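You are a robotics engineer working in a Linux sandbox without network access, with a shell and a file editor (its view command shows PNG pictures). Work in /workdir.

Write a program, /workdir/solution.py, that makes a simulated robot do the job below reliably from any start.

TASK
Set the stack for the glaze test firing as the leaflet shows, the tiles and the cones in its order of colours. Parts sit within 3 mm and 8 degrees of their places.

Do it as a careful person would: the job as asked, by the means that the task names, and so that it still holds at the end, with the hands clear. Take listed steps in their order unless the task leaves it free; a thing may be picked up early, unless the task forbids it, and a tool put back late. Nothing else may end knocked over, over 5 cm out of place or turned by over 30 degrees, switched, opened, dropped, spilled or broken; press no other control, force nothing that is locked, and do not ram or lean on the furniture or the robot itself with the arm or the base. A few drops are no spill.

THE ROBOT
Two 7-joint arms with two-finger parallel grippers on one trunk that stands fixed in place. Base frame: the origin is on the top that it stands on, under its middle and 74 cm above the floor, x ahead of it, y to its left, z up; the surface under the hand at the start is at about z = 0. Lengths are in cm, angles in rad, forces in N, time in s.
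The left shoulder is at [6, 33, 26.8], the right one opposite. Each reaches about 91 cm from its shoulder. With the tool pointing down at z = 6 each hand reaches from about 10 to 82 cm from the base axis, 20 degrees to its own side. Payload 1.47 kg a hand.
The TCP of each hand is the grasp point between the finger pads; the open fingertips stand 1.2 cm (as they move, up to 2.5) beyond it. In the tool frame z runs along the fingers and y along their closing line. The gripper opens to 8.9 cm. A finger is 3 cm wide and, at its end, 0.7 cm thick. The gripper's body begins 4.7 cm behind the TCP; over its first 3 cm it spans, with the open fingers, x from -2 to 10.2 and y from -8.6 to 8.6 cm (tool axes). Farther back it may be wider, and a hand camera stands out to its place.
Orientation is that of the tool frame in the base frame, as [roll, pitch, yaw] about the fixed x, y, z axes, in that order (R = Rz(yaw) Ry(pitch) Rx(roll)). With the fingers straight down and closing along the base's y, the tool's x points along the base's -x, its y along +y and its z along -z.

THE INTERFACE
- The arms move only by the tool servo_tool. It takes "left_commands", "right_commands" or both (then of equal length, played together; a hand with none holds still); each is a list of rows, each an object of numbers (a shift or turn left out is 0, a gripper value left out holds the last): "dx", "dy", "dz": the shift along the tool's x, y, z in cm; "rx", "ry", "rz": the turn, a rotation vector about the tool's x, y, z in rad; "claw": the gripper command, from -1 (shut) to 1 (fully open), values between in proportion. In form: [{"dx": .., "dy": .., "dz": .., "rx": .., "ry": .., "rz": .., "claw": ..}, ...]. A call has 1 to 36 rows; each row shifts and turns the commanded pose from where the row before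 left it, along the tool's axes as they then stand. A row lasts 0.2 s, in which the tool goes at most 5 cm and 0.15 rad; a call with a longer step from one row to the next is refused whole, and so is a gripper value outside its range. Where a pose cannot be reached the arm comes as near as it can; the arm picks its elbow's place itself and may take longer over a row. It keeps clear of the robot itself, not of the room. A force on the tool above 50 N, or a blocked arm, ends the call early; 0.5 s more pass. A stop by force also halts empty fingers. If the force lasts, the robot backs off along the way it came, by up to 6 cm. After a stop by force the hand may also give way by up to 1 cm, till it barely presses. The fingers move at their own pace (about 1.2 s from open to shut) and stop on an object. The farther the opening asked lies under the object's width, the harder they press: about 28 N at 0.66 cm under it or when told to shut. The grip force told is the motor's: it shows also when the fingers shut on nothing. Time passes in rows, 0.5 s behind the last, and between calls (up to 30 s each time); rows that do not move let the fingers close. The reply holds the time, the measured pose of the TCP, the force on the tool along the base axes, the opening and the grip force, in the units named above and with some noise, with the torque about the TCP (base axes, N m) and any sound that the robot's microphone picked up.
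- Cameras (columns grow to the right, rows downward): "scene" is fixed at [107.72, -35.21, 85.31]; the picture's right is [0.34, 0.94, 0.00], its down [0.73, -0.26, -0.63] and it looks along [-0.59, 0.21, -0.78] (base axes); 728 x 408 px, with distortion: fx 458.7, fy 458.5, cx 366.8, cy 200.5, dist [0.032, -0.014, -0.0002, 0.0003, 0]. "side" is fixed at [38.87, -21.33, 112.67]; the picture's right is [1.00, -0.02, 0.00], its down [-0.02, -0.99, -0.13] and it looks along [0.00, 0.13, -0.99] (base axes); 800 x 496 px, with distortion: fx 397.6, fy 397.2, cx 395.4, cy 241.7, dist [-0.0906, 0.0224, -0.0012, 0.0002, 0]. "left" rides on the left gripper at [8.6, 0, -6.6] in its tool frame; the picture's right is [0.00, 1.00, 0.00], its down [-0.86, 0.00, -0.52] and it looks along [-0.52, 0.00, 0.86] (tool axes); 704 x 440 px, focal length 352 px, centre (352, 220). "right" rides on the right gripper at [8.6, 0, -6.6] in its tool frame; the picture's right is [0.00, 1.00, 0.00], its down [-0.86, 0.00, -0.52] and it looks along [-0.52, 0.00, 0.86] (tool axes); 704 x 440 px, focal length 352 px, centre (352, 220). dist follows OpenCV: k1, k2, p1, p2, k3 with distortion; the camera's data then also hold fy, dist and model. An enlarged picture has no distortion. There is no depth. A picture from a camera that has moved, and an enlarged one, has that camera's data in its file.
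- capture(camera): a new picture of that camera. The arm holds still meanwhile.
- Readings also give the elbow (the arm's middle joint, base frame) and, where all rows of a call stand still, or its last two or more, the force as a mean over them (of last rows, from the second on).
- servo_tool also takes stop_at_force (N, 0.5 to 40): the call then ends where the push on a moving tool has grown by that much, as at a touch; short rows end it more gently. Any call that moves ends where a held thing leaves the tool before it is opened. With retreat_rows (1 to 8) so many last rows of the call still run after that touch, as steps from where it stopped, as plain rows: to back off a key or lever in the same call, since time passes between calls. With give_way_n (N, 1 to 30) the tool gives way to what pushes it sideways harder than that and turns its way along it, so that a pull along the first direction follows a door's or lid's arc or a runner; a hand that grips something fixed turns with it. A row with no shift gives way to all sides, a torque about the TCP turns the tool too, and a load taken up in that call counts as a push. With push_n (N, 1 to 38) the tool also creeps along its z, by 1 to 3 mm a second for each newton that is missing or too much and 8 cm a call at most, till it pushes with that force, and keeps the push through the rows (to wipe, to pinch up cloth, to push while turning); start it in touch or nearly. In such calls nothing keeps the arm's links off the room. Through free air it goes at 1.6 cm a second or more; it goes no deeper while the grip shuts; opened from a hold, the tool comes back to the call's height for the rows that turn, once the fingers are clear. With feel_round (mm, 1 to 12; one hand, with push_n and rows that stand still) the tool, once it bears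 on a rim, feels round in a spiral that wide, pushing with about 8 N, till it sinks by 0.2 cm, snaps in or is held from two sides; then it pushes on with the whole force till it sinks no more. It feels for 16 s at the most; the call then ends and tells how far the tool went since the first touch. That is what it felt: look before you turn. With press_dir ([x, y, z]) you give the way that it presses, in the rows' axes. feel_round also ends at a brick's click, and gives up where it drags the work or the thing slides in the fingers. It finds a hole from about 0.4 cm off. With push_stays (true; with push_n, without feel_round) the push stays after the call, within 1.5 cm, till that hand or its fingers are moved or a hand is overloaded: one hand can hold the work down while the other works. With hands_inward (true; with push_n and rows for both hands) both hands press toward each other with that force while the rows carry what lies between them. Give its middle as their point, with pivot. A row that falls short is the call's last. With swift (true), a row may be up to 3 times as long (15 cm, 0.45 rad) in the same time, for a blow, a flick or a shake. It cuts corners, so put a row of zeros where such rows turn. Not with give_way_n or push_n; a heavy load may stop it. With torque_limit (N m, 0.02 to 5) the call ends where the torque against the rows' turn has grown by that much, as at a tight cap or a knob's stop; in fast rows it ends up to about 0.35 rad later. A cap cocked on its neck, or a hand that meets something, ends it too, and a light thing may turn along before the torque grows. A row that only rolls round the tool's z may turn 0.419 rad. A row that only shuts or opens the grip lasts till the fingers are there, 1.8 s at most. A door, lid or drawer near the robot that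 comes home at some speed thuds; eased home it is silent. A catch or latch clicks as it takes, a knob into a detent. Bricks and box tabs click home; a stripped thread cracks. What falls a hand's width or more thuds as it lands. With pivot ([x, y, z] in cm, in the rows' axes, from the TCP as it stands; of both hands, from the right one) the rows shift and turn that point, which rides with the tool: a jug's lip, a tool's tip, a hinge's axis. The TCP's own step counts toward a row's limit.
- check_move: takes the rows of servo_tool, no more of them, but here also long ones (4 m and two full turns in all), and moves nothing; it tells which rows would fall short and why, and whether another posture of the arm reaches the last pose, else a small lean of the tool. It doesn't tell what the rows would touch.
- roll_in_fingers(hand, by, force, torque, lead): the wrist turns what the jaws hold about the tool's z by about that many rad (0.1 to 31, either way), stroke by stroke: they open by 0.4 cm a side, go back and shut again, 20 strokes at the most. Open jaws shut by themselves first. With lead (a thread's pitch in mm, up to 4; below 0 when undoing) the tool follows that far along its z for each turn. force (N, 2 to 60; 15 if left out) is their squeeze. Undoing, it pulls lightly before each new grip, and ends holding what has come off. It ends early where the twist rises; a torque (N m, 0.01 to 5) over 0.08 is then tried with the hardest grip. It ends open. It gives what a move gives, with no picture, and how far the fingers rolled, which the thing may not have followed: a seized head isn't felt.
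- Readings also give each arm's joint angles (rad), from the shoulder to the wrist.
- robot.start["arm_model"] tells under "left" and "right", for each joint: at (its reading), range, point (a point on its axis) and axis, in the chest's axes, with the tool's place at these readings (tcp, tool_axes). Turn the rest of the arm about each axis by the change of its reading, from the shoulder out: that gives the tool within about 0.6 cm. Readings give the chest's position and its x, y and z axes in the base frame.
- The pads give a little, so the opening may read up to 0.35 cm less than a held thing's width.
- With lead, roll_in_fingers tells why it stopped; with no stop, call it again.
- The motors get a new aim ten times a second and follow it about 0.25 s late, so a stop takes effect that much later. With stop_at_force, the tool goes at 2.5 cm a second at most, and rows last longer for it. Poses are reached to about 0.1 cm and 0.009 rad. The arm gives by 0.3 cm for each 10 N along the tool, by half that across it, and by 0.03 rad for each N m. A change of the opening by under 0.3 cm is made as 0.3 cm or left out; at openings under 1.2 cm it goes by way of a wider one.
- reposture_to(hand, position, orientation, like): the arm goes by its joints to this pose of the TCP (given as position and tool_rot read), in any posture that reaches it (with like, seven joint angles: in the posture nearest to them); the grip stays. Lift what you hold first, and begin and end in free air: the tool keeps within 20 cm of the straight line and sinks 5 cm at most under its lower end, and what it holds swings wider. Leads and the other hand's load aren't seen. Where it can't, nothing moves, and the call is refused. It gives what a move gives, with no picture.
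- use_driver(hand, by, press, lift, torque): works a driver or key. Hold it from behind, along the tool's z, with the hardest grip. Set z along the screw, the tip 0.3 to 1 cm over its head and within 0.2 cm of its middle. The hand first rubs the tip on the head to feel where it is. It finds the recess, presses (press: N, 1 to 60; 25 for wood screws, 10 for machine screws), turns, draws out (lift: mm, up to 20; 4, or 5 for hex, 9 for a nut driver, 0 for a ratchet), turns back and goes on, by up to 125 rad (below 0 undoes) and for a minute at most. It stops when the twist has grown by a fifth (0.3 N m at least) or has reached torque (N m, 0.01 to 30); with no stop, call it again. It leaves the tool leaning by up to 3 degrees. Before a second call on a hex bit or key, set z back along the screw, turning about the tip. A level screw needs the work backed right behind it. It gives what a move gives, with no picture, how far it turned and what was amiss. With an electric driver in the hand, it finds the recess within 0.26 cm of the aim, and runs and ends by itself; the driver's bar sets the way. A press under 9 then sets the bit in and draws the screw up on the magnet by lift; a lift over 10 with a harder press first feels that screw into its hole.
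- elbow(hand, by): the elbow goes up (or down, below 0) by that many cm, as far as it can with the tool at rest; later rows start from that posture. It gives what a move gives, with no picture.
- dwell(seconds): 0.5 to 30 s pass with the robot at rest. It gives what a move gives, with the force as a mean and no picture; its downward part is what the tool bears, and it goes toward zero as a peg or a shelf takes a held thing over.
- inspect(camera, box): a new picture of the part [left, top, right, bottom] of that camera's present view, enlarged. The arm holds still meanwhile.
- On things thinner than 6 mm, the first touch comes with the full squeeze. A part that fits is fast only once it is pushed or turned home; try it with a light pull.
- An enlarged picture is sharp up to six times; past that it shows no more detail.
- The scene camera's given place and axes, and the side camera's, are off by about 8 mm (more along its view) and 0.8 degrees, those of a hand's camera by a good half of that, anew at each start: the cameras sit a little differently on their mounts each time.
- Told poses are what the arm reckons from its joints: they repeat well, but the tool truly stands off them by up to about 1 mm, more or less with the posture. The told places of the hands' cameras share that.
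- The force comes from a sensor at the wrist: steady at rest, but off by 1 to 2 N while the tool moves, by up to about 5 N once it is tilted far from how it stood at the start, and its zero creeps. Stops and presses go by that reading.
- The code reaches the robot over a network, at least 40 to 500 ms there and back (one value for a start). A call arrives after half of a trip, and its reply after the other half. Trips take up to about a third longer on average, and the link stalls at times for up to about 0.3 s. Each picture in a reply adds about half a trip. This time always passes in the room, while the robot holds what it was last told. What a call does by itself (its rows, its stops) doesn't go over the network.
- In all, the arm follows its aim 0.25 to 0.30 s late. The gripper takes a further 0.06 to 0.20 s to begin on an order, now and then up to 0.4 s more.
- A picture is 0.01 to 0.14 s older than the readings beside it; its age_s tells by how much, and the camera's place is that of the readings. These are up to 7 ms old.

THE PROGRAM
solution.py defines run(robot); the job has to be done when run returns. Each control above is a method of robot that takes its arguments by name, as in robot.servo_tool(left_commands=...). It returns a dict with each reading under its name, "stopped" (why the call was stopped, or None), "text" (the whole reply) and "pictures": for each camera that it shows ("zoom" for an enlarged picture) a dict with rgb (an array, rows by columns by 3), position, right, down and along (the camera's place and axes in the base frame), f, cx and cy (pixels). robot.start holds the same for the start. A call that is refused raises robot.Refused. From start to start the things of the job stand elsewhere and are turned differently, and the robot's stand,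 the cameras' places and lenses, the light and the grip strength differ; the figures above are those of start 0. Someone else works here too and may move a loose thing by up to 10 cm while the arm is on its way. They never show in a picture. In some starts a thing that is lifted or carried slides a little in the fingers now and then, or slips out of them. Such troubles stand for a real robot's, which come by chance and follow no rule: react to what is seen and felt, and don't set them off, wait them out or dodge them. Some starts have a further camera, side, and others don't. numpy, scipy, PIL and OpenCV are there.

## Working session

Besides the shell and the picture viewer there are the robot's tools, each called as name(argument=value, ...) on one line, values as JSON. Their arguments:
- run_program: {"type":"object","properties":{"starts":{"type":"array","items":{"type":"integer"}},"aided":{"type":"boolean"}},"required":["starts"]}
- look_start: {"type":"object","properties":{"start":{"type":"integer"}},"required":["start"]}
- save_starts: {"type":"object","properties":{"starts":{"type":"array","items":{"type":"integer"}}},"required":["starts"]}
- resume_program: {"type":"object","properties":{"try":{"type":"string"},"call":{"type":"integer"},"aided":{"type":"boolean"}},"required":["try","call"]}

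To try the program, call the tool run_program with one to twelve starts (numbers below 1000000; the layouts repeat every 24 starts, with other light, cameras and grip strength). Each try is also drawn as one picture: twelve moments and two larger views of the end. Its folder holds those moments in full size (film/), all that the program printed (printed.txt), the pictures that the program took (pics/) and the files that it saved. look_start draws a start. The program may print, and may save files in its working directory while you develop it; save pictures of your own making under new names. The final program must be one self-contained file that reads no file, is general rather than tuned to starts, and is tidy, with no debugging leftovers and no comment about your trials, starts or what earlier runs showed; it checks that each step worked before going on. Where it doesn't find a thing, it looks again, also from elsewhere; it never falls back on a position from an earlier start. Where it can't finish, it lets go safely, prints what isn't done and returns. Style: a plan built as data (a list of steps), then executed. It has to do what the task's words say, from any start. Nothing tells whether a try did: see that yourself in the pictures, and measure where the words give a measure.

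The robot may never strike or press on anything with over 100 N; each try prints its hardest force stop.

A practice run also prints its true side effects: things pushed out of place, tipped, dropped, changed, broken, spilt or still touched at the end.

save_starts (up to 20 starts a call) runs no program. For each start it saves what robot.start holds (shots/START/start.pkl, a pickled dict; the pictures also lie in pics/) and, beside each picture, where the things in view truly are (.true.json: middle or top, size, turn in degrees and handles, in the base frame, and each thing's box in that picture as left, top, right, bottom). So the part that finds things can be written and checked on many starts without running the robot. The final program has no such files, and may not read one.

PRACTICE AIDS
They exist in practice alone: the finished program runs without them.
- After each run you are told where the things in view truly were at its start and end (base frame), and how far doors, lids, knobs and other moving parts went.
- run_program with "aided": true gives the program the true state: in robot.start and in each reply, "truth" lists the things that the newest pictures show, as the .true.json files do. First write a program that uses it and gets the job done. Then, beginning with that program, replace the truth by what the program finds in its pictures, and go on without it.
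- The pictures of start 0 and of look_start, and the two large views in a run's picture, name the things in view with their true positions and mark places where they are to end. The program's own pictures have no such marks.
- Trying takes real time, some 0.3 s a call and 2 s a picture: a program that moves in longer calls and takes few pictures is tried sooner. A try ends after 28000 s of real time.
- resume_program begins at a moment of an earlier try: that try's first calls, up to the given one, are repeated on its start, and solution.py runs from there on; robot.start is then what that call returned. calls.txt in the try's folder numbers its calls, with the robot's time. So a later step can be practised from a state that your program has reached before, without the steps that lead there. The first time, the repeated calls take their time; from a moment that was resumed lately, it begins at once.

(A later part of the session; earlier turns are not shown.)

View /workdir/tmp/m_scene_0.png

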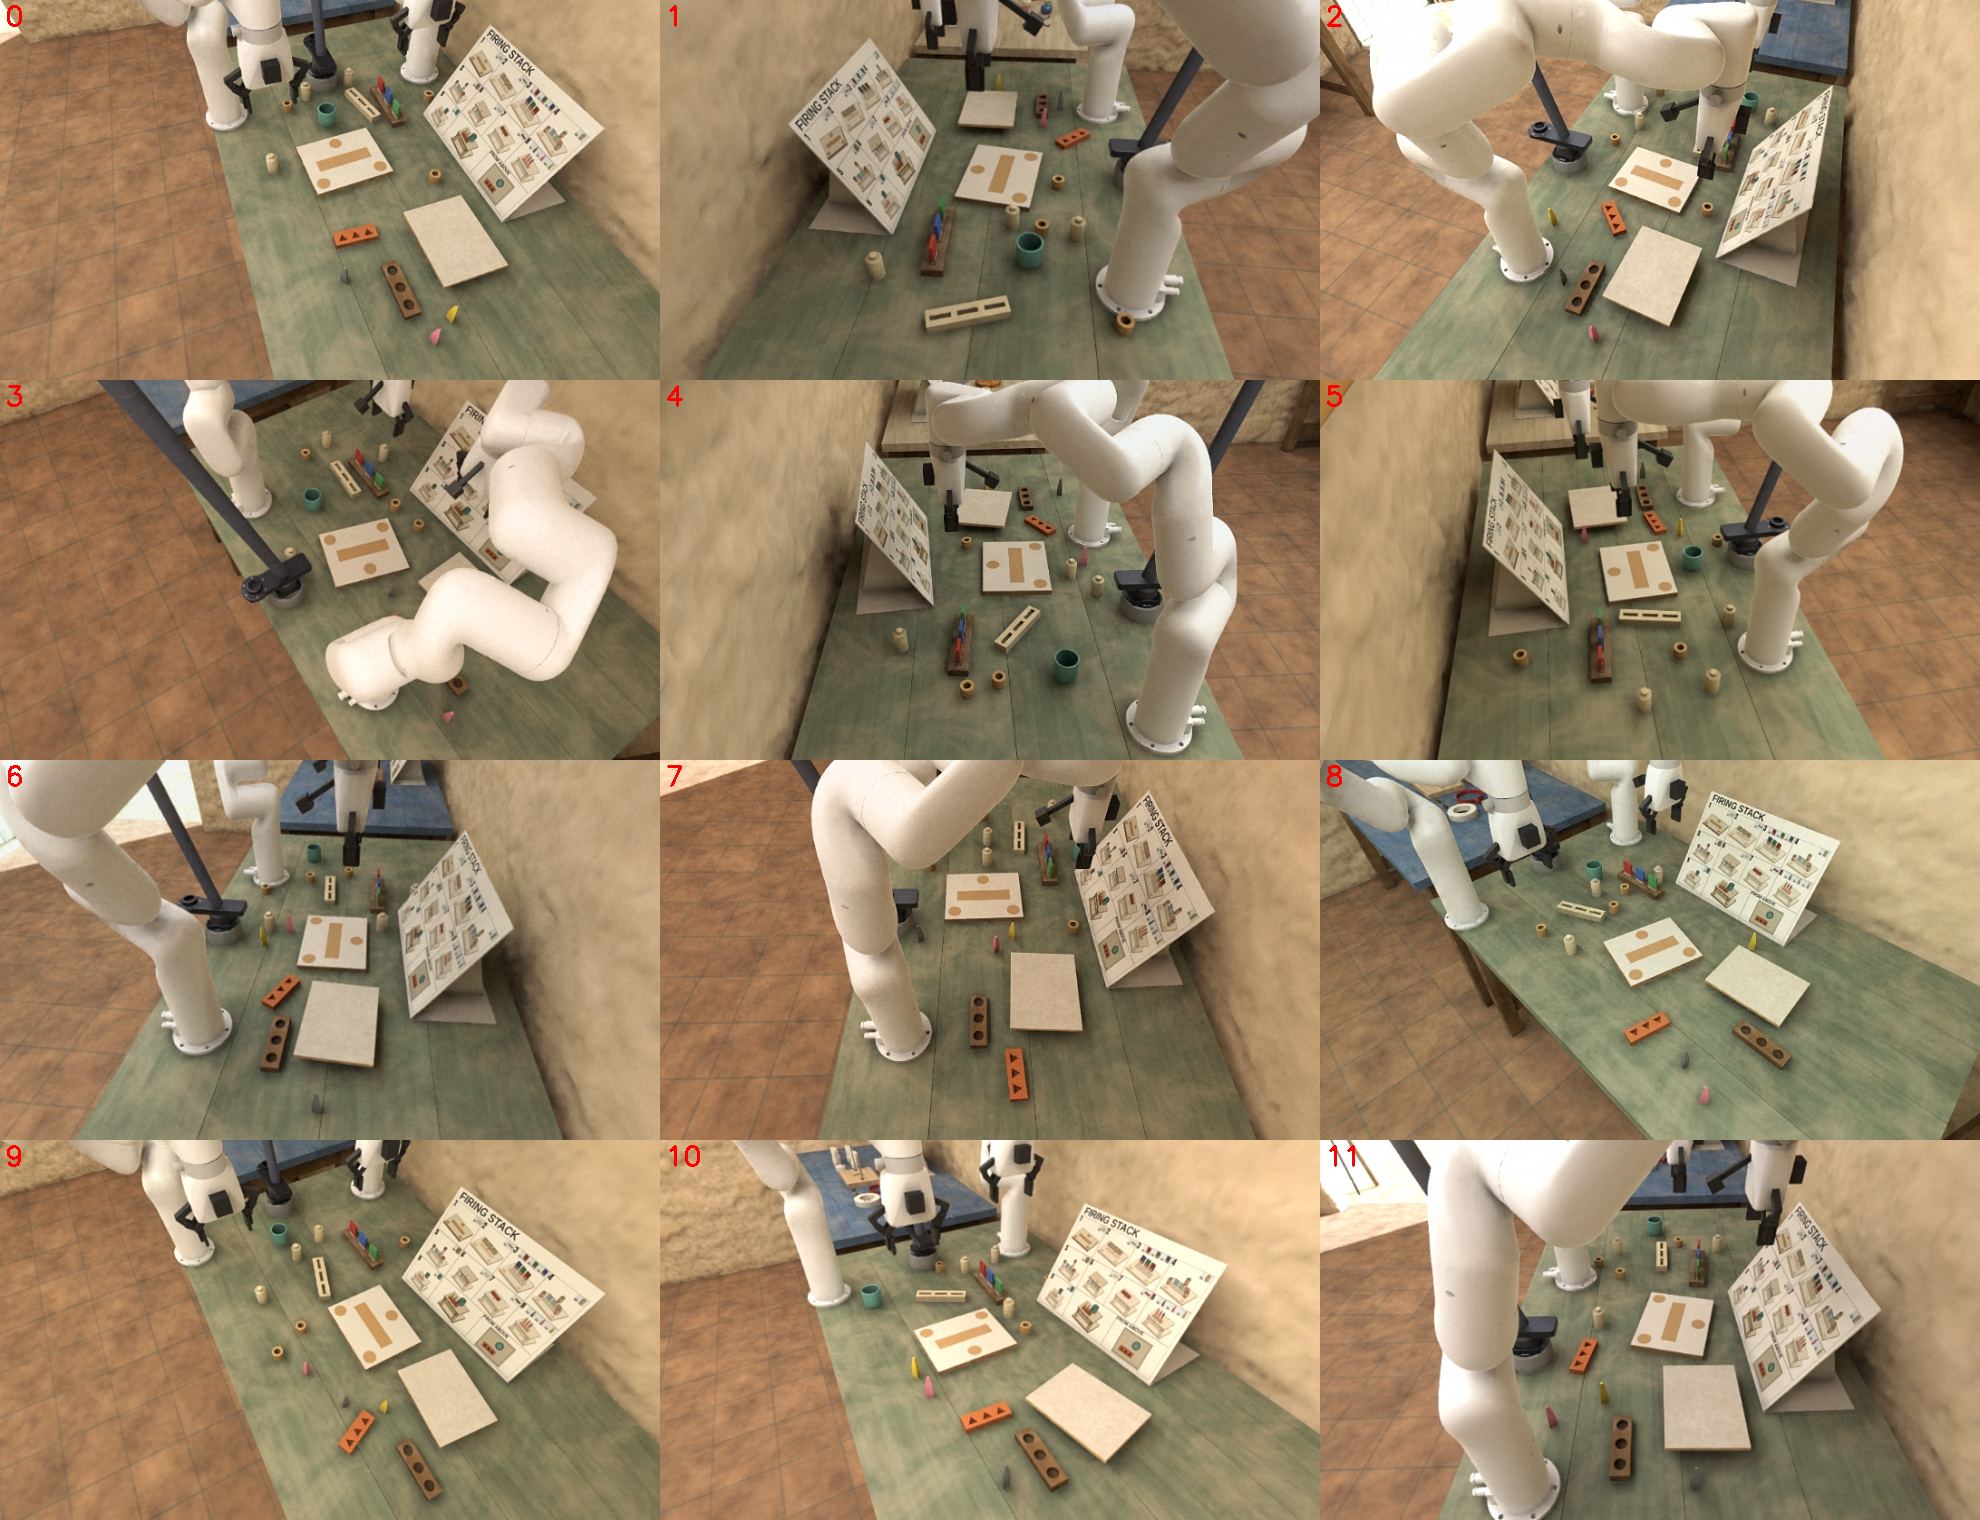

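View /workdir/tmp/m_scene_1.png

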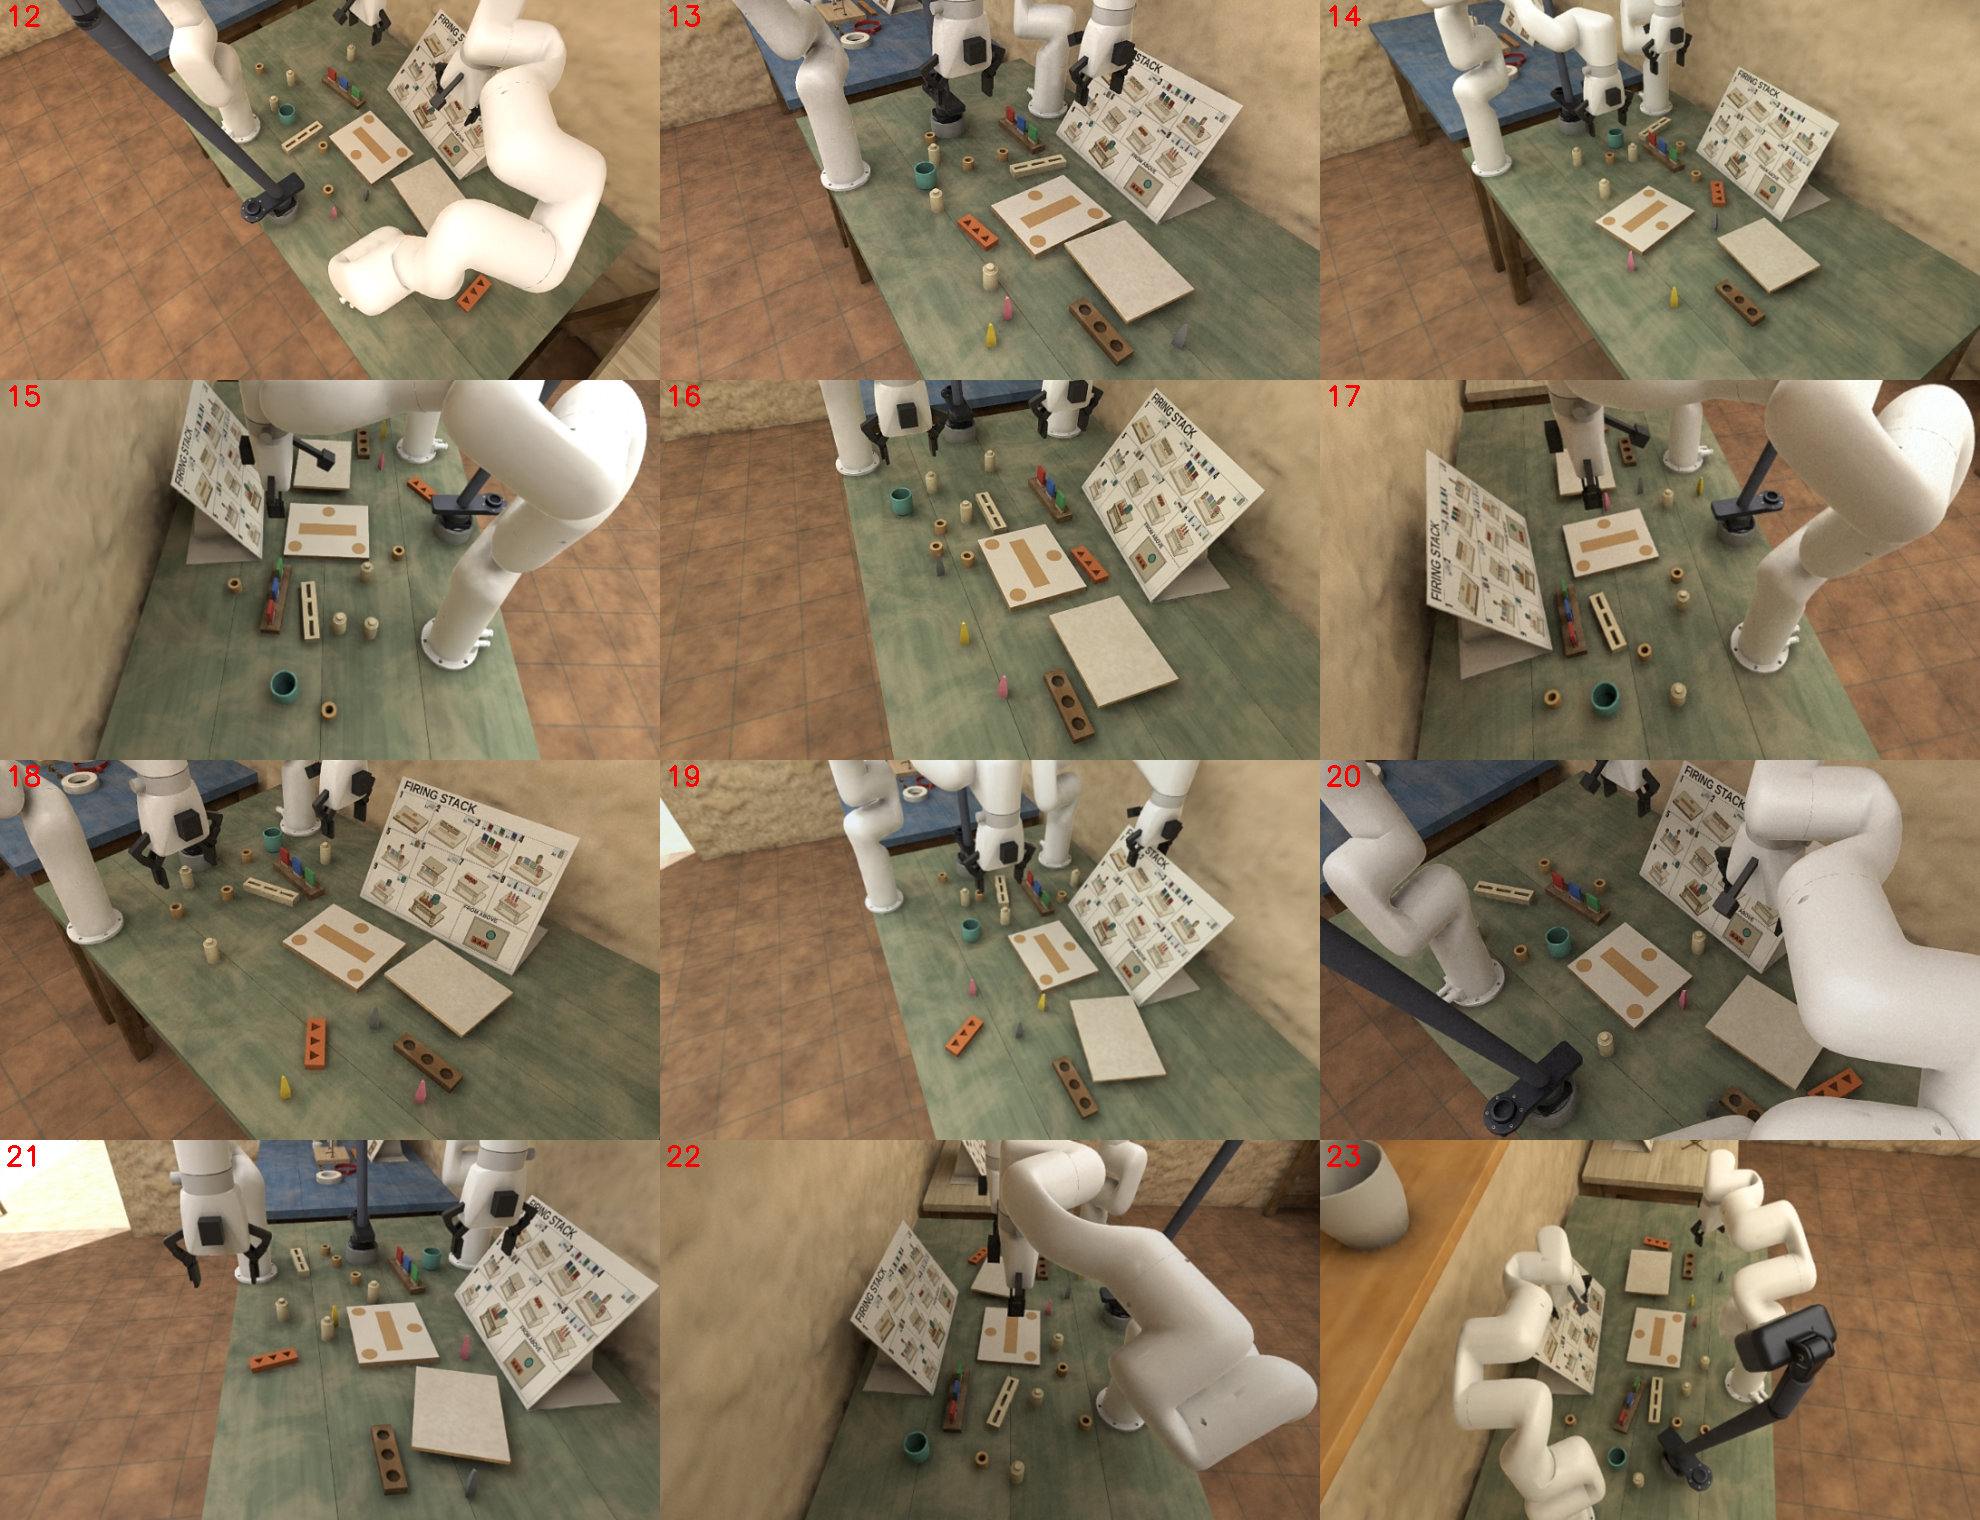

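View /workdir/tmp/m_side_0.png

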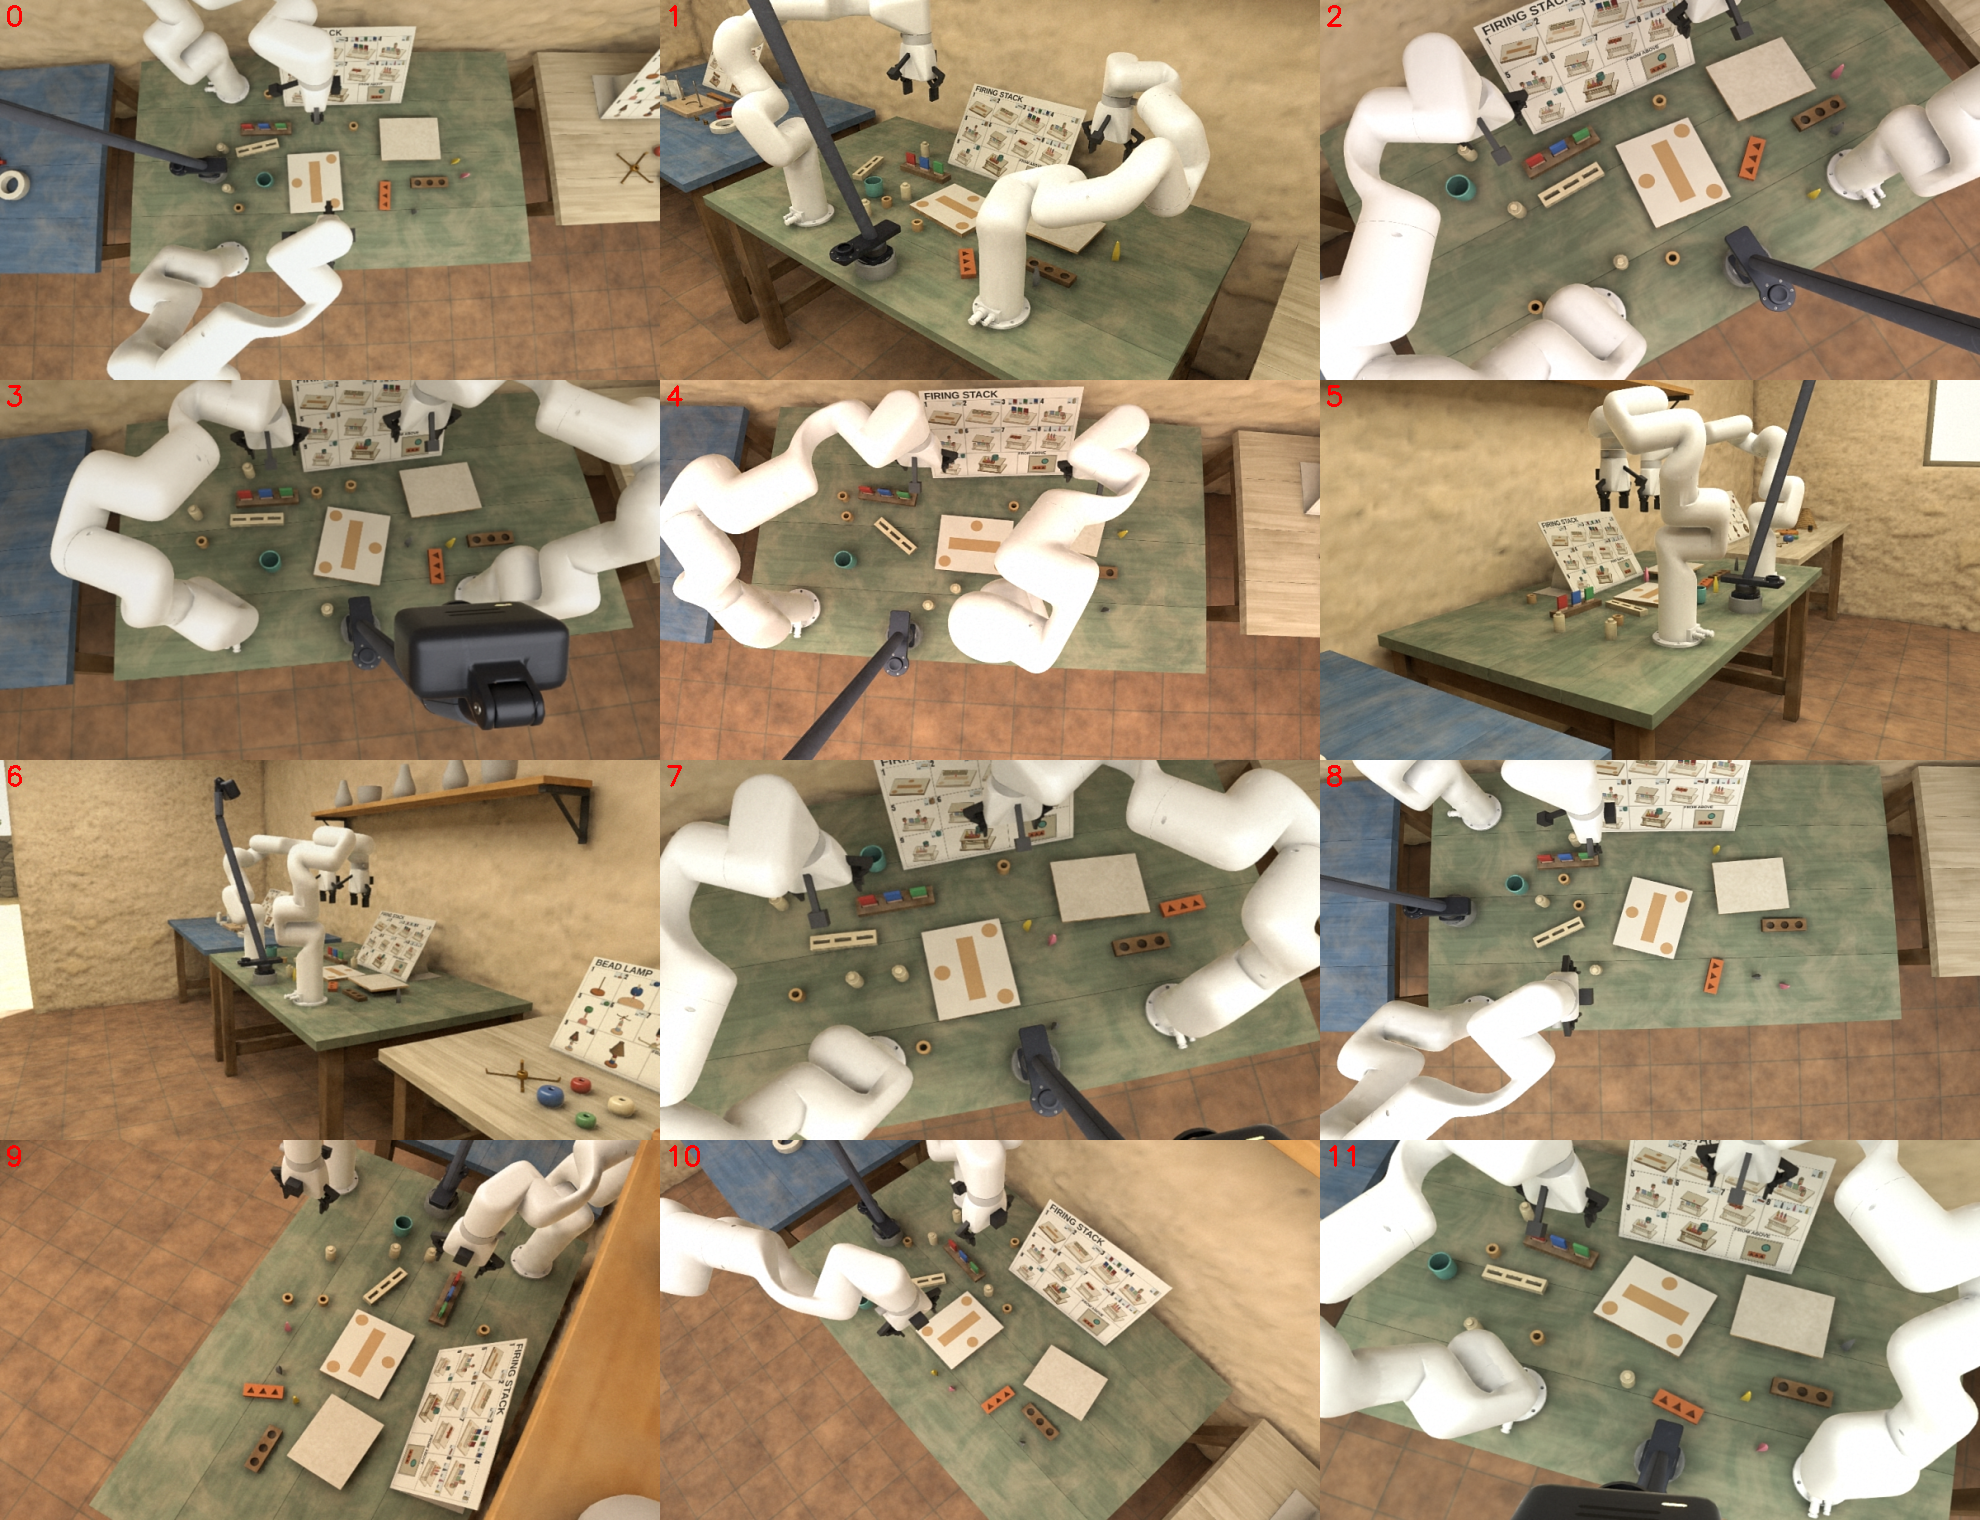

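```bash
cd /workdir && cat > tmp/tr.py <<'E'
import json,glob,pickle,numpy as np
def truth(s):
    out=[]
    for f in sorted(glob.glob(f'shots/{s}/pics/000_*.true.json')):
        for t in json.load(open(f))['things']:
            if not any(o['name']==t['name'] and o['centre']==t['centre'] for o in out): out.append(t)
    return out
if __name__=='__main__':
  for s in range(24):
    d=pickle.load(open(f'shots/{s}/start.pkl','rb'))
    print('==',s,'L',d['left_position'],d['left_tool_rot'],'R',d['right_position'],d['right_tool_rot'],'sh',d['arm_model']['left']['point'][0],d['chest position'],'scene',d['pictures']['scene']['position'],'side',d['pictures']['side']['position'])
    T=truth(s)
    print('   ',' | '.join(f"{''.join(w[:3] for w in t['name'].split()[:2])} {t['centre'][0]:.0f},{t['centre'][1]:.0f},{t['yaw']:.0f}" for t in sorted(T,key=lambda t:t['name'])))
  S={}
  for s in range(24):
    for t in truth(s): S.setdefault(t['name'],set()).add((tuple(t['size']),tuple(t['foot_top_z']),t['tilt'],tuple(k for k in t if k not in('box',))))
  for k,v in S.items(): print(k,[(a[:3]) for a in v])
E
python3 tmp/tr.py
```

```text
== 0 L [37.38, 11.51, 34.18] [3.142, 0.0, 3.14] R [39.48, -24.16, 29.73] [-3.141, 0.0, 3.14] sh [6.0, 33.0, 0.0] [-0.01, 0.0, 26.8] scene [107.72 -35.21  85.31] side [ 38.87 -21.33 112.67]
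    blutri 19,15,-1 | conpla 59,-11,86 | gretri 24,15,-1 | grewit 69,-18,33 | marbot 35,-6,92 | pinwit 88,-5,-107 | proext 50,15,164 | proext 9,-14,173 | proext 20,29,22 | redtri 13,15,-1 | slotil 16,8,13 | spipro 6,-7,-79 | spipro 31,-25,-48 | spipro 4,8,34 | thitop 69,9,0 | yelwit 85,0,-110
== 1 L [35.95, 15.52, 34.43] [-3.14, 0.001, 3.142] R [54.97, -33.03, 21.61] [3.142, 0.0, 3.139] sh [6.0, 33.0, 0.0] [0.0, -0.01, 26.8] scene [26.38 83.88 65.52] side [-61.63 -78.49  82.75]
    blutri 44,24,-88 | conpla 14,-17,-138 | gretri 45,18,-88 | grewit 17,-34,94 | marbot 33,1,-97 | pinwit 23,-24,-78 | proext 8,41,42 | proext 19,4,166 | proext 23,19,139 | redtri 44,30,-88 | slotil 36,41,18 | spipro 15,20,-176 | spipro 55,34,-92 | spipro 29,18,103 | thitop 39,-28,-91 | yelwit 38,-45,66
== 2 L [44.08, 30.29, 26.44] [-3.141, 0.002, -3.14] R [44.18, -13.74, 28.96] [3.142, 0.0, 3.141] sh [6.0, 33.0, 0.0] [0.01, 0.0, 26.8] scene [ 51.54 -69.62  80.7 ] side [  1.68  23.44 110.48]
    blutri 44,21,-88 | conpla 21,-15,-47 | gretri 44,16,-88 | grewit 17,-36,90 | marbot 27,2,-6 | pinwit 30,-44,-29 | proext 44,-4,50 | proext 14,43,-83 | proext 9,13,74 | redtri 43,27,-88 | slotil 35,23,-87 | spipro 14,22,-160 | spipro 53,40,-112 | spipro 35,36,149 | thitop 37,-27,-94 | yelwit 7,-22,-157
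== 3 L [43.32, 16.52, 26.12] [3.14, 0.004, 3.135] R [43.19, -16.74, 28.33] [-3.14, -0.002, 3.138] sh [6.0, 33.0, 0.0] [0.01, -0.01, 26.81] scene [-17.2  -48.77  97.4 ] side [-13.96   9.35 110.13]
    blutri 43,21,-92 | conpla 16,-23,-5 | gretri 43,16,-92 | grewit 24,-16,-31 | marbot 25,-1,164 | pinwit 16,-49,-92 | proext 44,-3,97 | proext 30,40,104 | proext 43,7,174 | redtri 43,27,-92 | slotil 36,25,-94 | spipro 52,26,-30 | spipro 6,8,16 | spipro 40,42,35 | thitop 40,-28,-87 | yelwit 22,-28,99
== 4 L [45.9, -6.07, 25.56] [-3.141, 0.0, -3.141] R [44.22, -45.63, 27.41] [-3.14, 0.004, -3.141] sh [6.0, 33.0, 0.0] [-0.01, 0.0, 26.81] scene [41.33 92.47 85.06] side [  8.48 -23.62 113.58]
    blutri 45,9,-96 | conpla 20,-38,-53 | gretri 44,4,-96 | grewit 11,-58,150 | marbot 30,-18,-92 | pinwit 10,-19,50 | proext 43,-29,49 | proext 44,23,-54 | proext 37,21,165 | redtri 45,15,-96 | slotil 31,6,-129 | spipro 15,-14,110 | spipro 10,-6,-91 | spipro 59,9,83 | thitop 37,-46,-102 | yelwit 36,-62,-22
== 5 L [36.11, 15.09, 33.25] [3.141, -0.002, -3.141] R [42.66, -17.89, 29.19] [-3.142, 0.0, 3.14] sh [6.0, 33.0, 0.0] [0.0, 0.01, 26.81] scene [ 45.84 103.64  89.74] side [-50.68 142.3   49.48]
    blutri 43,26,-95 | conpla 22,-20,101 | gretri 43,20,-95 | grewit 21,-49,52 | marbot 31,1,-89 | pinwit 44,-16,150 | proext 6,-8,-150 | proext 26,30,-38 | proext 62,26,149 | redtri 44,32,-95 | slotil 30,19,167 | spipro 12,23,37 | spipro 36,43,-74 | spipro 21,41,-154 | thitop 39,-29,-88 | yelwit 15,-14,115
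== 6 L [35.98, 15.53, 33.64] [-3.138, -0.002, -3.141] R [36.93, -13.04, 34.66] [-3.141, 0.0, 3.14] sh [6.0, 33.0, 0.0] [-0.0, 0.01, 26.81] scene [ 40.02 -81.33  66.26] side [ -63.04 -197.09   58.21]
    blutri 44,24,-89 | conpla 21,-21,-118 | gretri 44,18,-89 | grewit 33,-48,111 | marbot 32,-1,-89 | pinwit 18,3,135 | proext 34,37,-53 | proext 6,23,137 | proext 20,32,177 | redtri 44,30,-89 | slotil 28,26,-85 | spipro 45,7,-172 | spipro 56,24,-97 | spipro 12,4,55 | thitop 36,-30,-93 | yelwit 12,-3,176
== 7 L [35.03, 30.27, 34.92] [-3.14, 0.0, 3.141] R [46.17, -2.61, 26.94] [3.141, 0.0, -3.141] sh [6.0, 33.0, 0.0] [0.01, -0.01, 26.79] scene [ 25.28 -73.08  83.71] side [ -2.61  12.73 111.98]
    blutri 44,23,-90 | conpla 31,-43,-87 | gretri 44,18,-90 | grewit 7,-6,-79 | marbot 24,9,1 | pinwit 27,-10,167 | proext 49,-3,90 | proext 25,48,-177 | proext 8,22,-35 | redtri 44,29,-90 | slotil 36,36,86 | spipro 26,25,12 | spipro 49,50,111 | spipro 26,35,89 | thitop 39,-24,-93 | yelwit 32,-5,88
== 8 L [44.15, 13.98, 27.16] [-3.14, 0.0, 3.142] R [39.06, -24.85, 28.18] [3.138, 0.0, 3.142] sh [6.0, 33.0, 0.0] [-0.0, 0.01, 26.8] scene [110.43 -57.47  76.49] side [ 54.96 -19.64 110.29]
    blutri 33,15,2 | conpla 74,-22,-104 | gretri 38,15,2 | grewit 86,-23,89 | marbot 57,-4,74 | pinwit 94,-26,169 | proext 36,1,-72 | proext 32,9,-30 | proext 29,-21,-28 | redtri 27,15,2 | slotil 30,-8,25 | spipro 41,-19,19 | spipro 26,2,-98 | spipro 35,21,-87 | thitop 85,5,4 | yelwit 76,17,-77
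== 9 L [36.65, 13.84, 31.2] [3.14, -0.002, 3.14] R [38.79, -25.24, 33.48] [-3.14, 0.0, 3.141] sh [6.0, 33.0, 0.0] [-0.01, -0.02, 26.8] scene [101.5  -32.61  89.89] side [ 99.66  12.55 132.51]
    blutri 31,16,3 | conpla 81,-15,114 | gretri 37,16,3 | grewit 74,-14,-32 | marbot 58,4,0 | pinwit 62,-19,2 | proext 36,29,-68 | proext 49,-15,-140 | proext 53,-24,101 | redtri 25,16,3 | slotil 36,-2,-18 | spipro 20,5,29 | spipro 34,-21,168 | spipro 24,-5,-41 | thitop 84,8,-5 | yelwit 79,-6,28
== 10 L [36.72, 13.5, 32.92] [3.141, 0.0, 3.14] R [43.79, -14.75, 29.33] [3.14, -0.002, -3.142] sh [6.0, 33.0, 0.0] [-0.01, -0.0, 26.79] scene [121.7  -36.13  67.23] side [ 72.82 -17.6  107.78]
    blutri 27,13,-2 | conpla 72,-12,86 | gretri 32,12,-2 | grewit 86,-16,103 | marbot 46,-5,-90 | pinwit 60,-20,179 | proext 33,30,29 | proext 8,3,68 | proext 50,11,-8 | redtri 21,13,-2 | slotil 24,-3,-119 | spipro 41,11,-51 | spipro 13,10,78 | spipro 11,23,69 | thitop 81,7,14 | yelwit 52,-21,-95
== 11 L [36.59, 28.34, 31.3] [3.141, 0.0, 3.141] R [50.22, 0.05, 33.12] [3.141, 0.002, 3.142] sh [6.0, 33.0, 0.0] [-0.0, 0.0, 26.8] scene [ 29.83 -67.3   66.83] side [-9.0500e+00  9.0000e-02  1.0861e+02]
    blutri 44,36,-97 | conpla 13,-1,-103 | gretri 43,31,-97 | grewit 37,-32,-3 | marbot 35,11,-104 | pinwit 8,-19,45 | proext 12,40,-166 | proext 39,52,-75 | proext 20,33,37 | redtri 45,42,-97 | slotil 33,44,89 | spipro 51,48,-134 | spipro 15,11,142 | spipro 18,47,-159 | thitop 40,-17,-91 | yelwit 18,-13,31
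== 12 L [43.38, 16.33, 30.33] [-3.14, 0.002, -3.138] R [42.72, -17.82, 30.64] [-3.141, 0.002, 3.14] sh [6.0, 33.0, 0.0] [0.01, -0.01, 26.8] scene [-16.11 -43.62  97.94] side [  7.79   7.74 116.12]
    blutri 43,24,-83 | conpla 26,-52,-176 | gretri 44,18,-83 | grewit 22,-13,6 | marbot 35,0,89 | pinwit 11,-12,-151 | proext 14,-4,-172 | proext 25,50,109 | proext 22,9,-84 | redtri 42,29,-83 | slotil 20,16,-178 | spipro 31,39,-128 | spipro 20,33,-14 | spipro 56,35,66 | thitop 37,-25,-100 | yelwit 12,-41,111
== 13 L [43.49, 15.86, 27.21] [-3.141, 0.0, 3.142] R [37.04, -12.92, 31.78] [3.142, 0.0, 3.14] sh [6.0, 33.0, 0.0] [0.01, -0.0, 26.8] scene [104.55 -47.09  72.09] side [ 39.46   4.4  142.35]
    blutri 15,16,0 | conpla 42,-14,9 | gretri 21,16,0 | grewit 84,4,14 | marbot 46,4,90 | pinwit 63,-20,81 | proext 21,6,44 | proext 4,-8,-103 | proext 20,-4,-162 | redtri 9,16,0 | slotil 30,12,77 | spipro 56,-19,21 | spipro 30,-18,-158 | spipro 13,-11,24 | thitop 68,6,-6 | yelwit 66,-25,68
== 14 L [35.8, 16.11, 31.58] [-3.142, 0.0, -3.14] R [45.0, -10.98, 25.15] [3.142, -0.002, -3.141] sh [6.0, 33.0, 0.0] [0.0, 0.01, 26.79] scene [148.47 -67.42  91.26] side [ 27.41 -21.64 110.12]
    blutri 36,14,0 | conpla 61,16,143 | gretri 41,14,0 | grewit 72,5,-118 | marbot 58,-8,-77 | pinwit 71,-21,-90 | proext 52,16,-152 | proext 35,22,-67 | proext 27,-0,74 | redtri 30,14,0 | slotil 20,23,106 | spipro 41,-11,109 | spipro 30,6,90 | spipro 21,-10,-119 | thitop 89,8,-5 | yelwit 86,-19,56
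== 15 L [43.21, 16.51, 28.52] [3.141, 0.0, 3.138] R [43.2, -16.69, 27.24] [3.141, -0.002, 3.14] sh [6.0, 33.0, 0.0] [-0.0, 0.0, 26.8] scene [33.03 74.13 83.88] side [ -4.82  -8.98 113.31]
    blutri 46,22,-95 | conpla 6,-14,128 | gretri 45,17,-95 | grewit 24,-46,-92 | marbot 34,1,178 | pinwit 18,-24,-123 | proext 33,49,-155 | proext 16,9,-113 | proext 56,20,-158 | redtri 46,28,-95 | slotil 38,26,-84 | spipro 24,16,129 | spipro 31,30,96 | spipro 24,31,85 | thitop 35,-22,-93 | yelwit 16,-39,69
== 16 L [44.55, 12.55, 23.83] [-3.141, 0.0, -3.141] R [44.95, -22.52, 24.45] [-3.141, -0.003, 3.138] sh [6.0, 33.0, 0.0] [-0.0, -0.01, 26.81] scene [126.94 -32.75  74.63] side [ 66.9  -39.44 104.61]
    blutri 40,14,2 | conpla 65,12,6 | gretri 46,14,2 | grewit 56,-21,91 | marbot 61,-1,1 | pinwit 89,-17,52 | proext 56,-14,100 | proext 50,-20,-56 | proext 43,-17,-126 | redtri 34,13,2 | slotil 41,-3,1 | spipro 40,-10,-176 | spipro 26,-15,11 | spipro 21,3,-139 | thitop 88,5,1 | yelwit 76,-20,-41
== 17 L [37.2, 12.2, 34.02] [-3.141, 0.0, 3.14] R [40.0, -23.22, 27.65] [3.133, 0.0, -3.142] sh [6.0, 33.0, 0.0] [-0.0, -0.01, 26.8] scene [37.34 68.63 80.85] side [-13.34 -12.39 109.11]
    blutri 46,18,-86 | conpla 33,-52,-156 | gretri 47,12,-86 | grewit 22,-22,-174 | marbot 34,-3,-175 | pinwit 33,-17,106 | proext 51,36,160 | proext 19,12,-112 | proext 31,30,91 | redtri 46,24,-86 | slotil 38,20,-77 | spipro 16,-14,-15 | spipro 20,20,-105 | spipro 27,40,-160 | thitop 38,-32,-90 | yelwit 5,-17,105
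== 18 L [44.71, 12.15, 24.93] [-3.141, 0.002, 3.141] R [40.09, -23.1, 28.33] [3.14, 0.002, 3.14] sh [6.0, 33.0, 0.0] [0.02, 0.0, 26.8] scene [109.1  -54.46  76.89] side [ 46.2  -25.91 113.39]
    blutri 26,14,-7 | conpla 68,-19,-46 | gretri 32,13,-7 | grewit 73,-8,35 | marbot 53,4,4 | pinwit 88,-14,161 | proext 9,10,-153 | proext 19,-4,-46 | proext 16,-17,13 | redtri 21,14,-7 | slotil 26,5,18 | spipro 35,-19,56 | spipro 8,-8,-153 | spipro 25,25,56 | thitop 78,9,-4 | yelwit 72,-30,-175
== 19 L [46.45, 34.91, 24.5] [-3.142, 0.002, 3.14] R [45.56, -8.29, 28.02] [-3.141, 0.0, 3.14] sh [6.0, 33.0, 0.0] [0.01, -0.02, 26.8] scene [110.28 -37.87  79.6 ] side [ 56.85 -25.97 109.59]
    blutri 24,15,-1 | conpla 64,-25,-57 | gretri 30,15,-1 | grewit 69,-13,81 | marbot 49,7,0 | pinwit 53,-19,-173 | proext 17,-3,-8 | proext 3,-11,179 | proext 28,23,76 | redtri 19,16,-1 | slotil 17,6,162 | spipro 31,1,104 | spipro 22,32,-6 | spipro 18,-8,79 | thitop 79,7,-17 | yelwit 65,-4,-92
== 20 L [46.82, 23.93, 29.82] [3.142, 0.0, 3.141] R [36.14, -15.14, 34.5] [3.141, 0.001, -3.141] sh [6.0, 33.0, 0.0] [0.0, 0.01, 26.8] scene [-13.75 -39.11  92.65] side [-10.13   4.55 144.37]
    blutri 37,33,-85 | conpla 38,-38,161 | gretri 37,28,-85 | grewit 18,-23,96 | marbot 30,9,-92 | pinwit 32,-5,13 | proext 39,49,17 | proext 44,33,0 | proext 17,31,-172 | redtri 36,39,-85 | slotil 26,49,-61 | spipro 14,-0,-168 | spipro 46,2,-50 | spipro 13,43,40 | thitop 39,-22,-87 | yelwit 23,-43,117
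== 21 L [50.42, 14.41, 26.59] [-3.142, 0.0, 3.141] R [54.96, -33.08, 26.57] [3.141, 0.0, 3.14] sh [6.0, 33.0, 0.0] [-0.01, 0.0, 26.8] scene [123.43 -20.67  63.18] side [ 37.9  -25.93 113.46]
    blutri 14,11,8 | conpla 47,-27,-75 | gretri 20,12,8 | grewit 83,5,-16 | marbot 40,0,0 | pinwit 50,16,80 | proext 15,-4,153 | proext -4,-11,76 | proext 4,-8,138 | redtri 8,10,8 | slotil 2,-20,8 | spipro 40,-14,48 | spipro 30,-25,52 | spipro 25,-1,13 | thitop 68,8,-17 | yelwit 35,-12,-2
== 22 L [35.03, 30.28, 34.87] [-3.14, 0.003, 3.14] R [39.03, -3.19, 30.84] [-3.141, 0.0, 3.14] sh [6.0, 33.0, 0.0] [-0.0, 0.01, 26.82] scene [37.41 83.   78.65] side [-44.98 154.93  63.14]
    blutri 49,32,-92 | conpla 47,-31,60 | gretri 48,27,-92 | grewit 16,-9,-54 | marbot 35,9,-93 | pinwit 22,-1,-84 | proext 16,38,178 | proext 20,22,-74 | proext 41,49,81 | redtri 49,38,-92 | slotil 36,33,-110 | spipro 21,13,1 | spipro 28,32,-149 | spipro 33,51,147 | thitop 38,-17,-105 | yelwit 10,-20,-45
== 23 L [49.3, 2.58, 25.62] [3.142, 0.0, -3.141] R [43.79, -47.6, 27.74] [3.142, 0.0, -3.141] sh [6.0, 33.0, 0.0] [-0.01, 0.01, 26.8] scene [-24.24  27.14 125.05] side [ 23.56 -45.05 110.28]
    blutri 23,1,-57 | conpla 72,-48,36 | gretri 26,-4,-57 | grewit 42,-56,29 | marbot 37,-21,-46 | pinwit 33,-35,-46 | proext 9,-7,-41 | proext 2,-12,-118 | proext 30,19,156 | redtri 20,6,-57 | slotil 19,-6,-42 | spipro 19,-27,70 | spipro 3,12,108 | spipro 16,-16,-58 | thitop 61,-35,-43 | yelwit 41,-40,-75
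marked bottom shelf [((22.0, 18.0, 1.6), (0.0, 1.6), 0)]
spigot prop [((3.0, 3.0, 5.9), (0.0, 5.9), 0)]
prop extension [((3.0, 3.0, 2.8), (0.0, 2.8), 0)]
slotted tile setter [((15.0, 3.4, 2.0), (0.0, 2.0), 0)]
blue trial tile [((3.6, 0.8, 6.0), (0.6, 6.6), 0)]
green trial tile [((3.6, 0.8, 6.0), (0.6, 6.6), 0)]
red trial tile [((3.6, 0.8, 6.0), (0.6, 6.6), 0)]
thin top shelf [((20.5, 16.0, 0.9), (2.8, 3.7), 0)]
cone plaque [((10.5, 3.6, 1.6), (0.0, 1.6), 0)]
yellow witness cone [((1.8, 1.6, 6.0), (0.0, 6.0), 0)]
pink witness cone [((1.8, 1.6, 6.0), (0.0, 6.0), 0)]
grey witness cone [((1.8, 1.6, 6.0), (0.0, 6.0), 0)]
```

```bash
cd /workdir && cat > solution.py <<'E'
import numpy as np, cv2, time
def run(robot):
    print([m for m in dir(robot) if not m.startswith('_')])
    boxes=[[390,0,650,240],[400,10,520,120],[490,20,650,150],[390,90,520,200],[490,110,630,240]]
    for i,b in enumerate(boxes):
        t=time.time()
        r=robot.inspect(camera='scene',box=b)
        p=r['pictures']['zoom']
        print(r['t'] if 't' in r else None, time.time()-t, p['rgb'].shape,{k:v for k,v in p.items() if k!='rgb'}, list(r['pictures']))
        print(r['text'])
E
```

```text
(no output)
```

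run_program(starts=[18])

```text
start 18: the program ran to its end; ended at 1 s after 5 calls; force stops 0; side effects: none; picture: runs/003_start18/film.png
truly, at the start (base frame, cm): marked bottom shelf middle [52.8, 4.2, 0.8], turned 4.0 degrees; spigot prop middle [34.8, -19.4, 3.0], turned 56.0 degrees; prop extension middle [9.3, 9.8, 1.4], turned -153.0 degrees; spigot prop middle [7.7, -8.4, 3.0], turned -153.0 degrees; prop extension middle [19.1, -4.0, 1.4], turned -46.0 degrees; spigot prop middle [25.2, 25.1, 3.0], turned 56.0 degrees; prop extension middle [16.1, -16.9, 1.4], turned 13.0 degrees; slotted tile setter middle [26.0, 4.7, 1.0], turned 18.0 degrees; blue trial tile middle [26.4, 13.6, 3.6], turned -7.0 degrees; green trial tile middle [32.2, 12.8, 3.6], turned -7.0 degrees; red trial tile middle [20.7, 14.3, 3.6], turned -7.0 degrees; thin top shelf middle [77.5, 9.1, 3.3], turned -4.0 degrees; cone plaque middle [67.6, -18.8, 0.8], turned -46.0 degrees; yellow witness cone middle [71.5, -30.0, 3.0], turned -175.0 degrees; pink witness cone middle [88.4, -14.0, 3.0], turned 161.0 degrees; grey witness cone middle [72.6, -7.5, 3.0], turned 35.0 degrees
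truly, at the end (base frame, cm): marked bottom shelf middle [52.8, 4.2, 0.8], turned 4.0 degrees; spigot prop middle [34.8, -19.4, 3.0], turned 56.0 degrees; prop extension middle [9.3, 9.8, 1.4], turned -153.0 degrees; spigot prop middle [7.7, -8.4, 3.0], turned -153.0 degrees; prop extension middle [19.1, -4.0, 1.4], turned -46.0 degrees; spigot prop middle [25.2, 25.1, 3.0], turned 56.0 degrees; prop extension middle [16.1, -16.9, 1.4], turned 13.0 degrees; slotted tile setter middle [26.0, 4.7, 1.0], turned 18.0 degrees; blue trial tile middle [26.4, 13.6, 3.6], turned -7.0 degrees; green trial tile middle [32.2, 12.8, 3.6], turned -7.0 degrees; red trial tile middle [20.7, 14.3, 3.6], turned -7.0 degrees; thin top shelf middle [77.5, 9.1, 3.3], turned -4.0 degrees; cone plaque middle [67.6, -18.8, 0.8], turned -46.0 degrees; yellow witness cone middle [71.5, -30.0, 3.0], turned -175.0 degrees; pink witness cone middle [88.4, -14.0, 3.0], turned 161.0 degrees; grey witness cone middle [72.6, -7.5, 3.0], turned 35.0 degrees
['Refused', 'start']
None 1.4840307235717773 (409, 728, 3) {'position': array([109.1 , -54.46,  76.89]), 'right': array([0.7105, 0.7037, 0.    ]), 'down': array([ 0.485 , -0.4897, -0.7246]), 'along': array([-0.5099,  0.5148, -0.6892]), 'f': 919.5, 'cx': 104.2, 'cy': 341.1, 'age_s': 0.09} ['zoom']
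1.71 times; it has an f, cx and cy of its own
None 0.9918253421783447 (409, 728, 3) {'position': array([109.1 , -54.46,  76.89]), 'right': array([0.7105, 0.7037, 0.    ]), 'down': array([ 0.485 , -0.4897, -0.7246]), 'along': array([-0.5099,  0.5148, -0.6892]), 'f': 2007.4, 'cx': 17.5, 'cy': 708.0, 'age_s': 0.097} ['zoom']
3.73 times; it has an f, cx and cy of its own
None 0.853783369064331 (409, 728, 3) {'position': array([109.1 , -54.46,  76.89]), 'right': array([0.7105, 0.7037, 0.    ]), 'down': array([ 0.485 , -0.4897, -0.7246]), 'along': array([-0.5099,  0.5148, -0.6892]), 'f': 1697.7, 'cx': -272.7, 'cy': 566.7, 'age_s': 0.104} ['zoom']
3.16 times; it has an f, cx and cy of its own
None 0.9289438724517822 (409, 728, 3) {'position': array([109.1 , -54.46,  76.89]), 'right': array([0.7105, 0.7037, 0.    ]), 'down': array([ 0.485 , -0.4897, -0.7246]), 'along': array([-0.5099,  0.5148, -0.6892]), 'f': 2001.4, 'cx': 36.7, 'cy': 410.4, 'age_s': 0.091} ['zoom']
3.72 times; it has an f, cx and cy of its own
None 0.8955018520355225 (409, 728, 3) {'position': array([109.1 , -54.46,  76.89]), 'right': array([0.7105, 0.7037, 0.    ]), 'down': array([ 0.485 , -0.4897, -0.7246]), 'along': array([-0.5099,  0.5148, -0.6892]), 'f': 1694.5, 'cx': -241.2, 'cy': 284.2, 'age_s': 0.068} ['zoom']
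3.15 times; it has an f, cx and cy of its own
```

```bash
cd /workdir && ls -R runs/003_start18 | head -60; cat runs/003_start18/calls.txt
```

```text
runs/003_start18:
calls.txt
film
film.png
pics
printed.txt
solution.py

runs/003_start18/film:
00_0s.png
01_0s.png
02_0s.png
03_0s.png
04_0s.png
05_0s.png
06_1s.png
07_1s.png
08_1s.png
09_1s.png
10_1s.png
11_1s.png

runs/003_start18/pics:
000_left.json
000_left.png
000_right.json
000_right.png
000_scene.json
000_scene.png
000_side.json
000_side.png
001_zoom.json
001_zoom.png
002_zoom.json
002_zoom.png
003_zoom.json
003_zoom.png
004_zoom.json
004_zoom.png
005_zoom.json
005_zoom.png
1 0.1 s inspect
2 0.2 s inspect
3 0.4 s inspect
4 0.5 s inspect
5 0.6 s inspect
```

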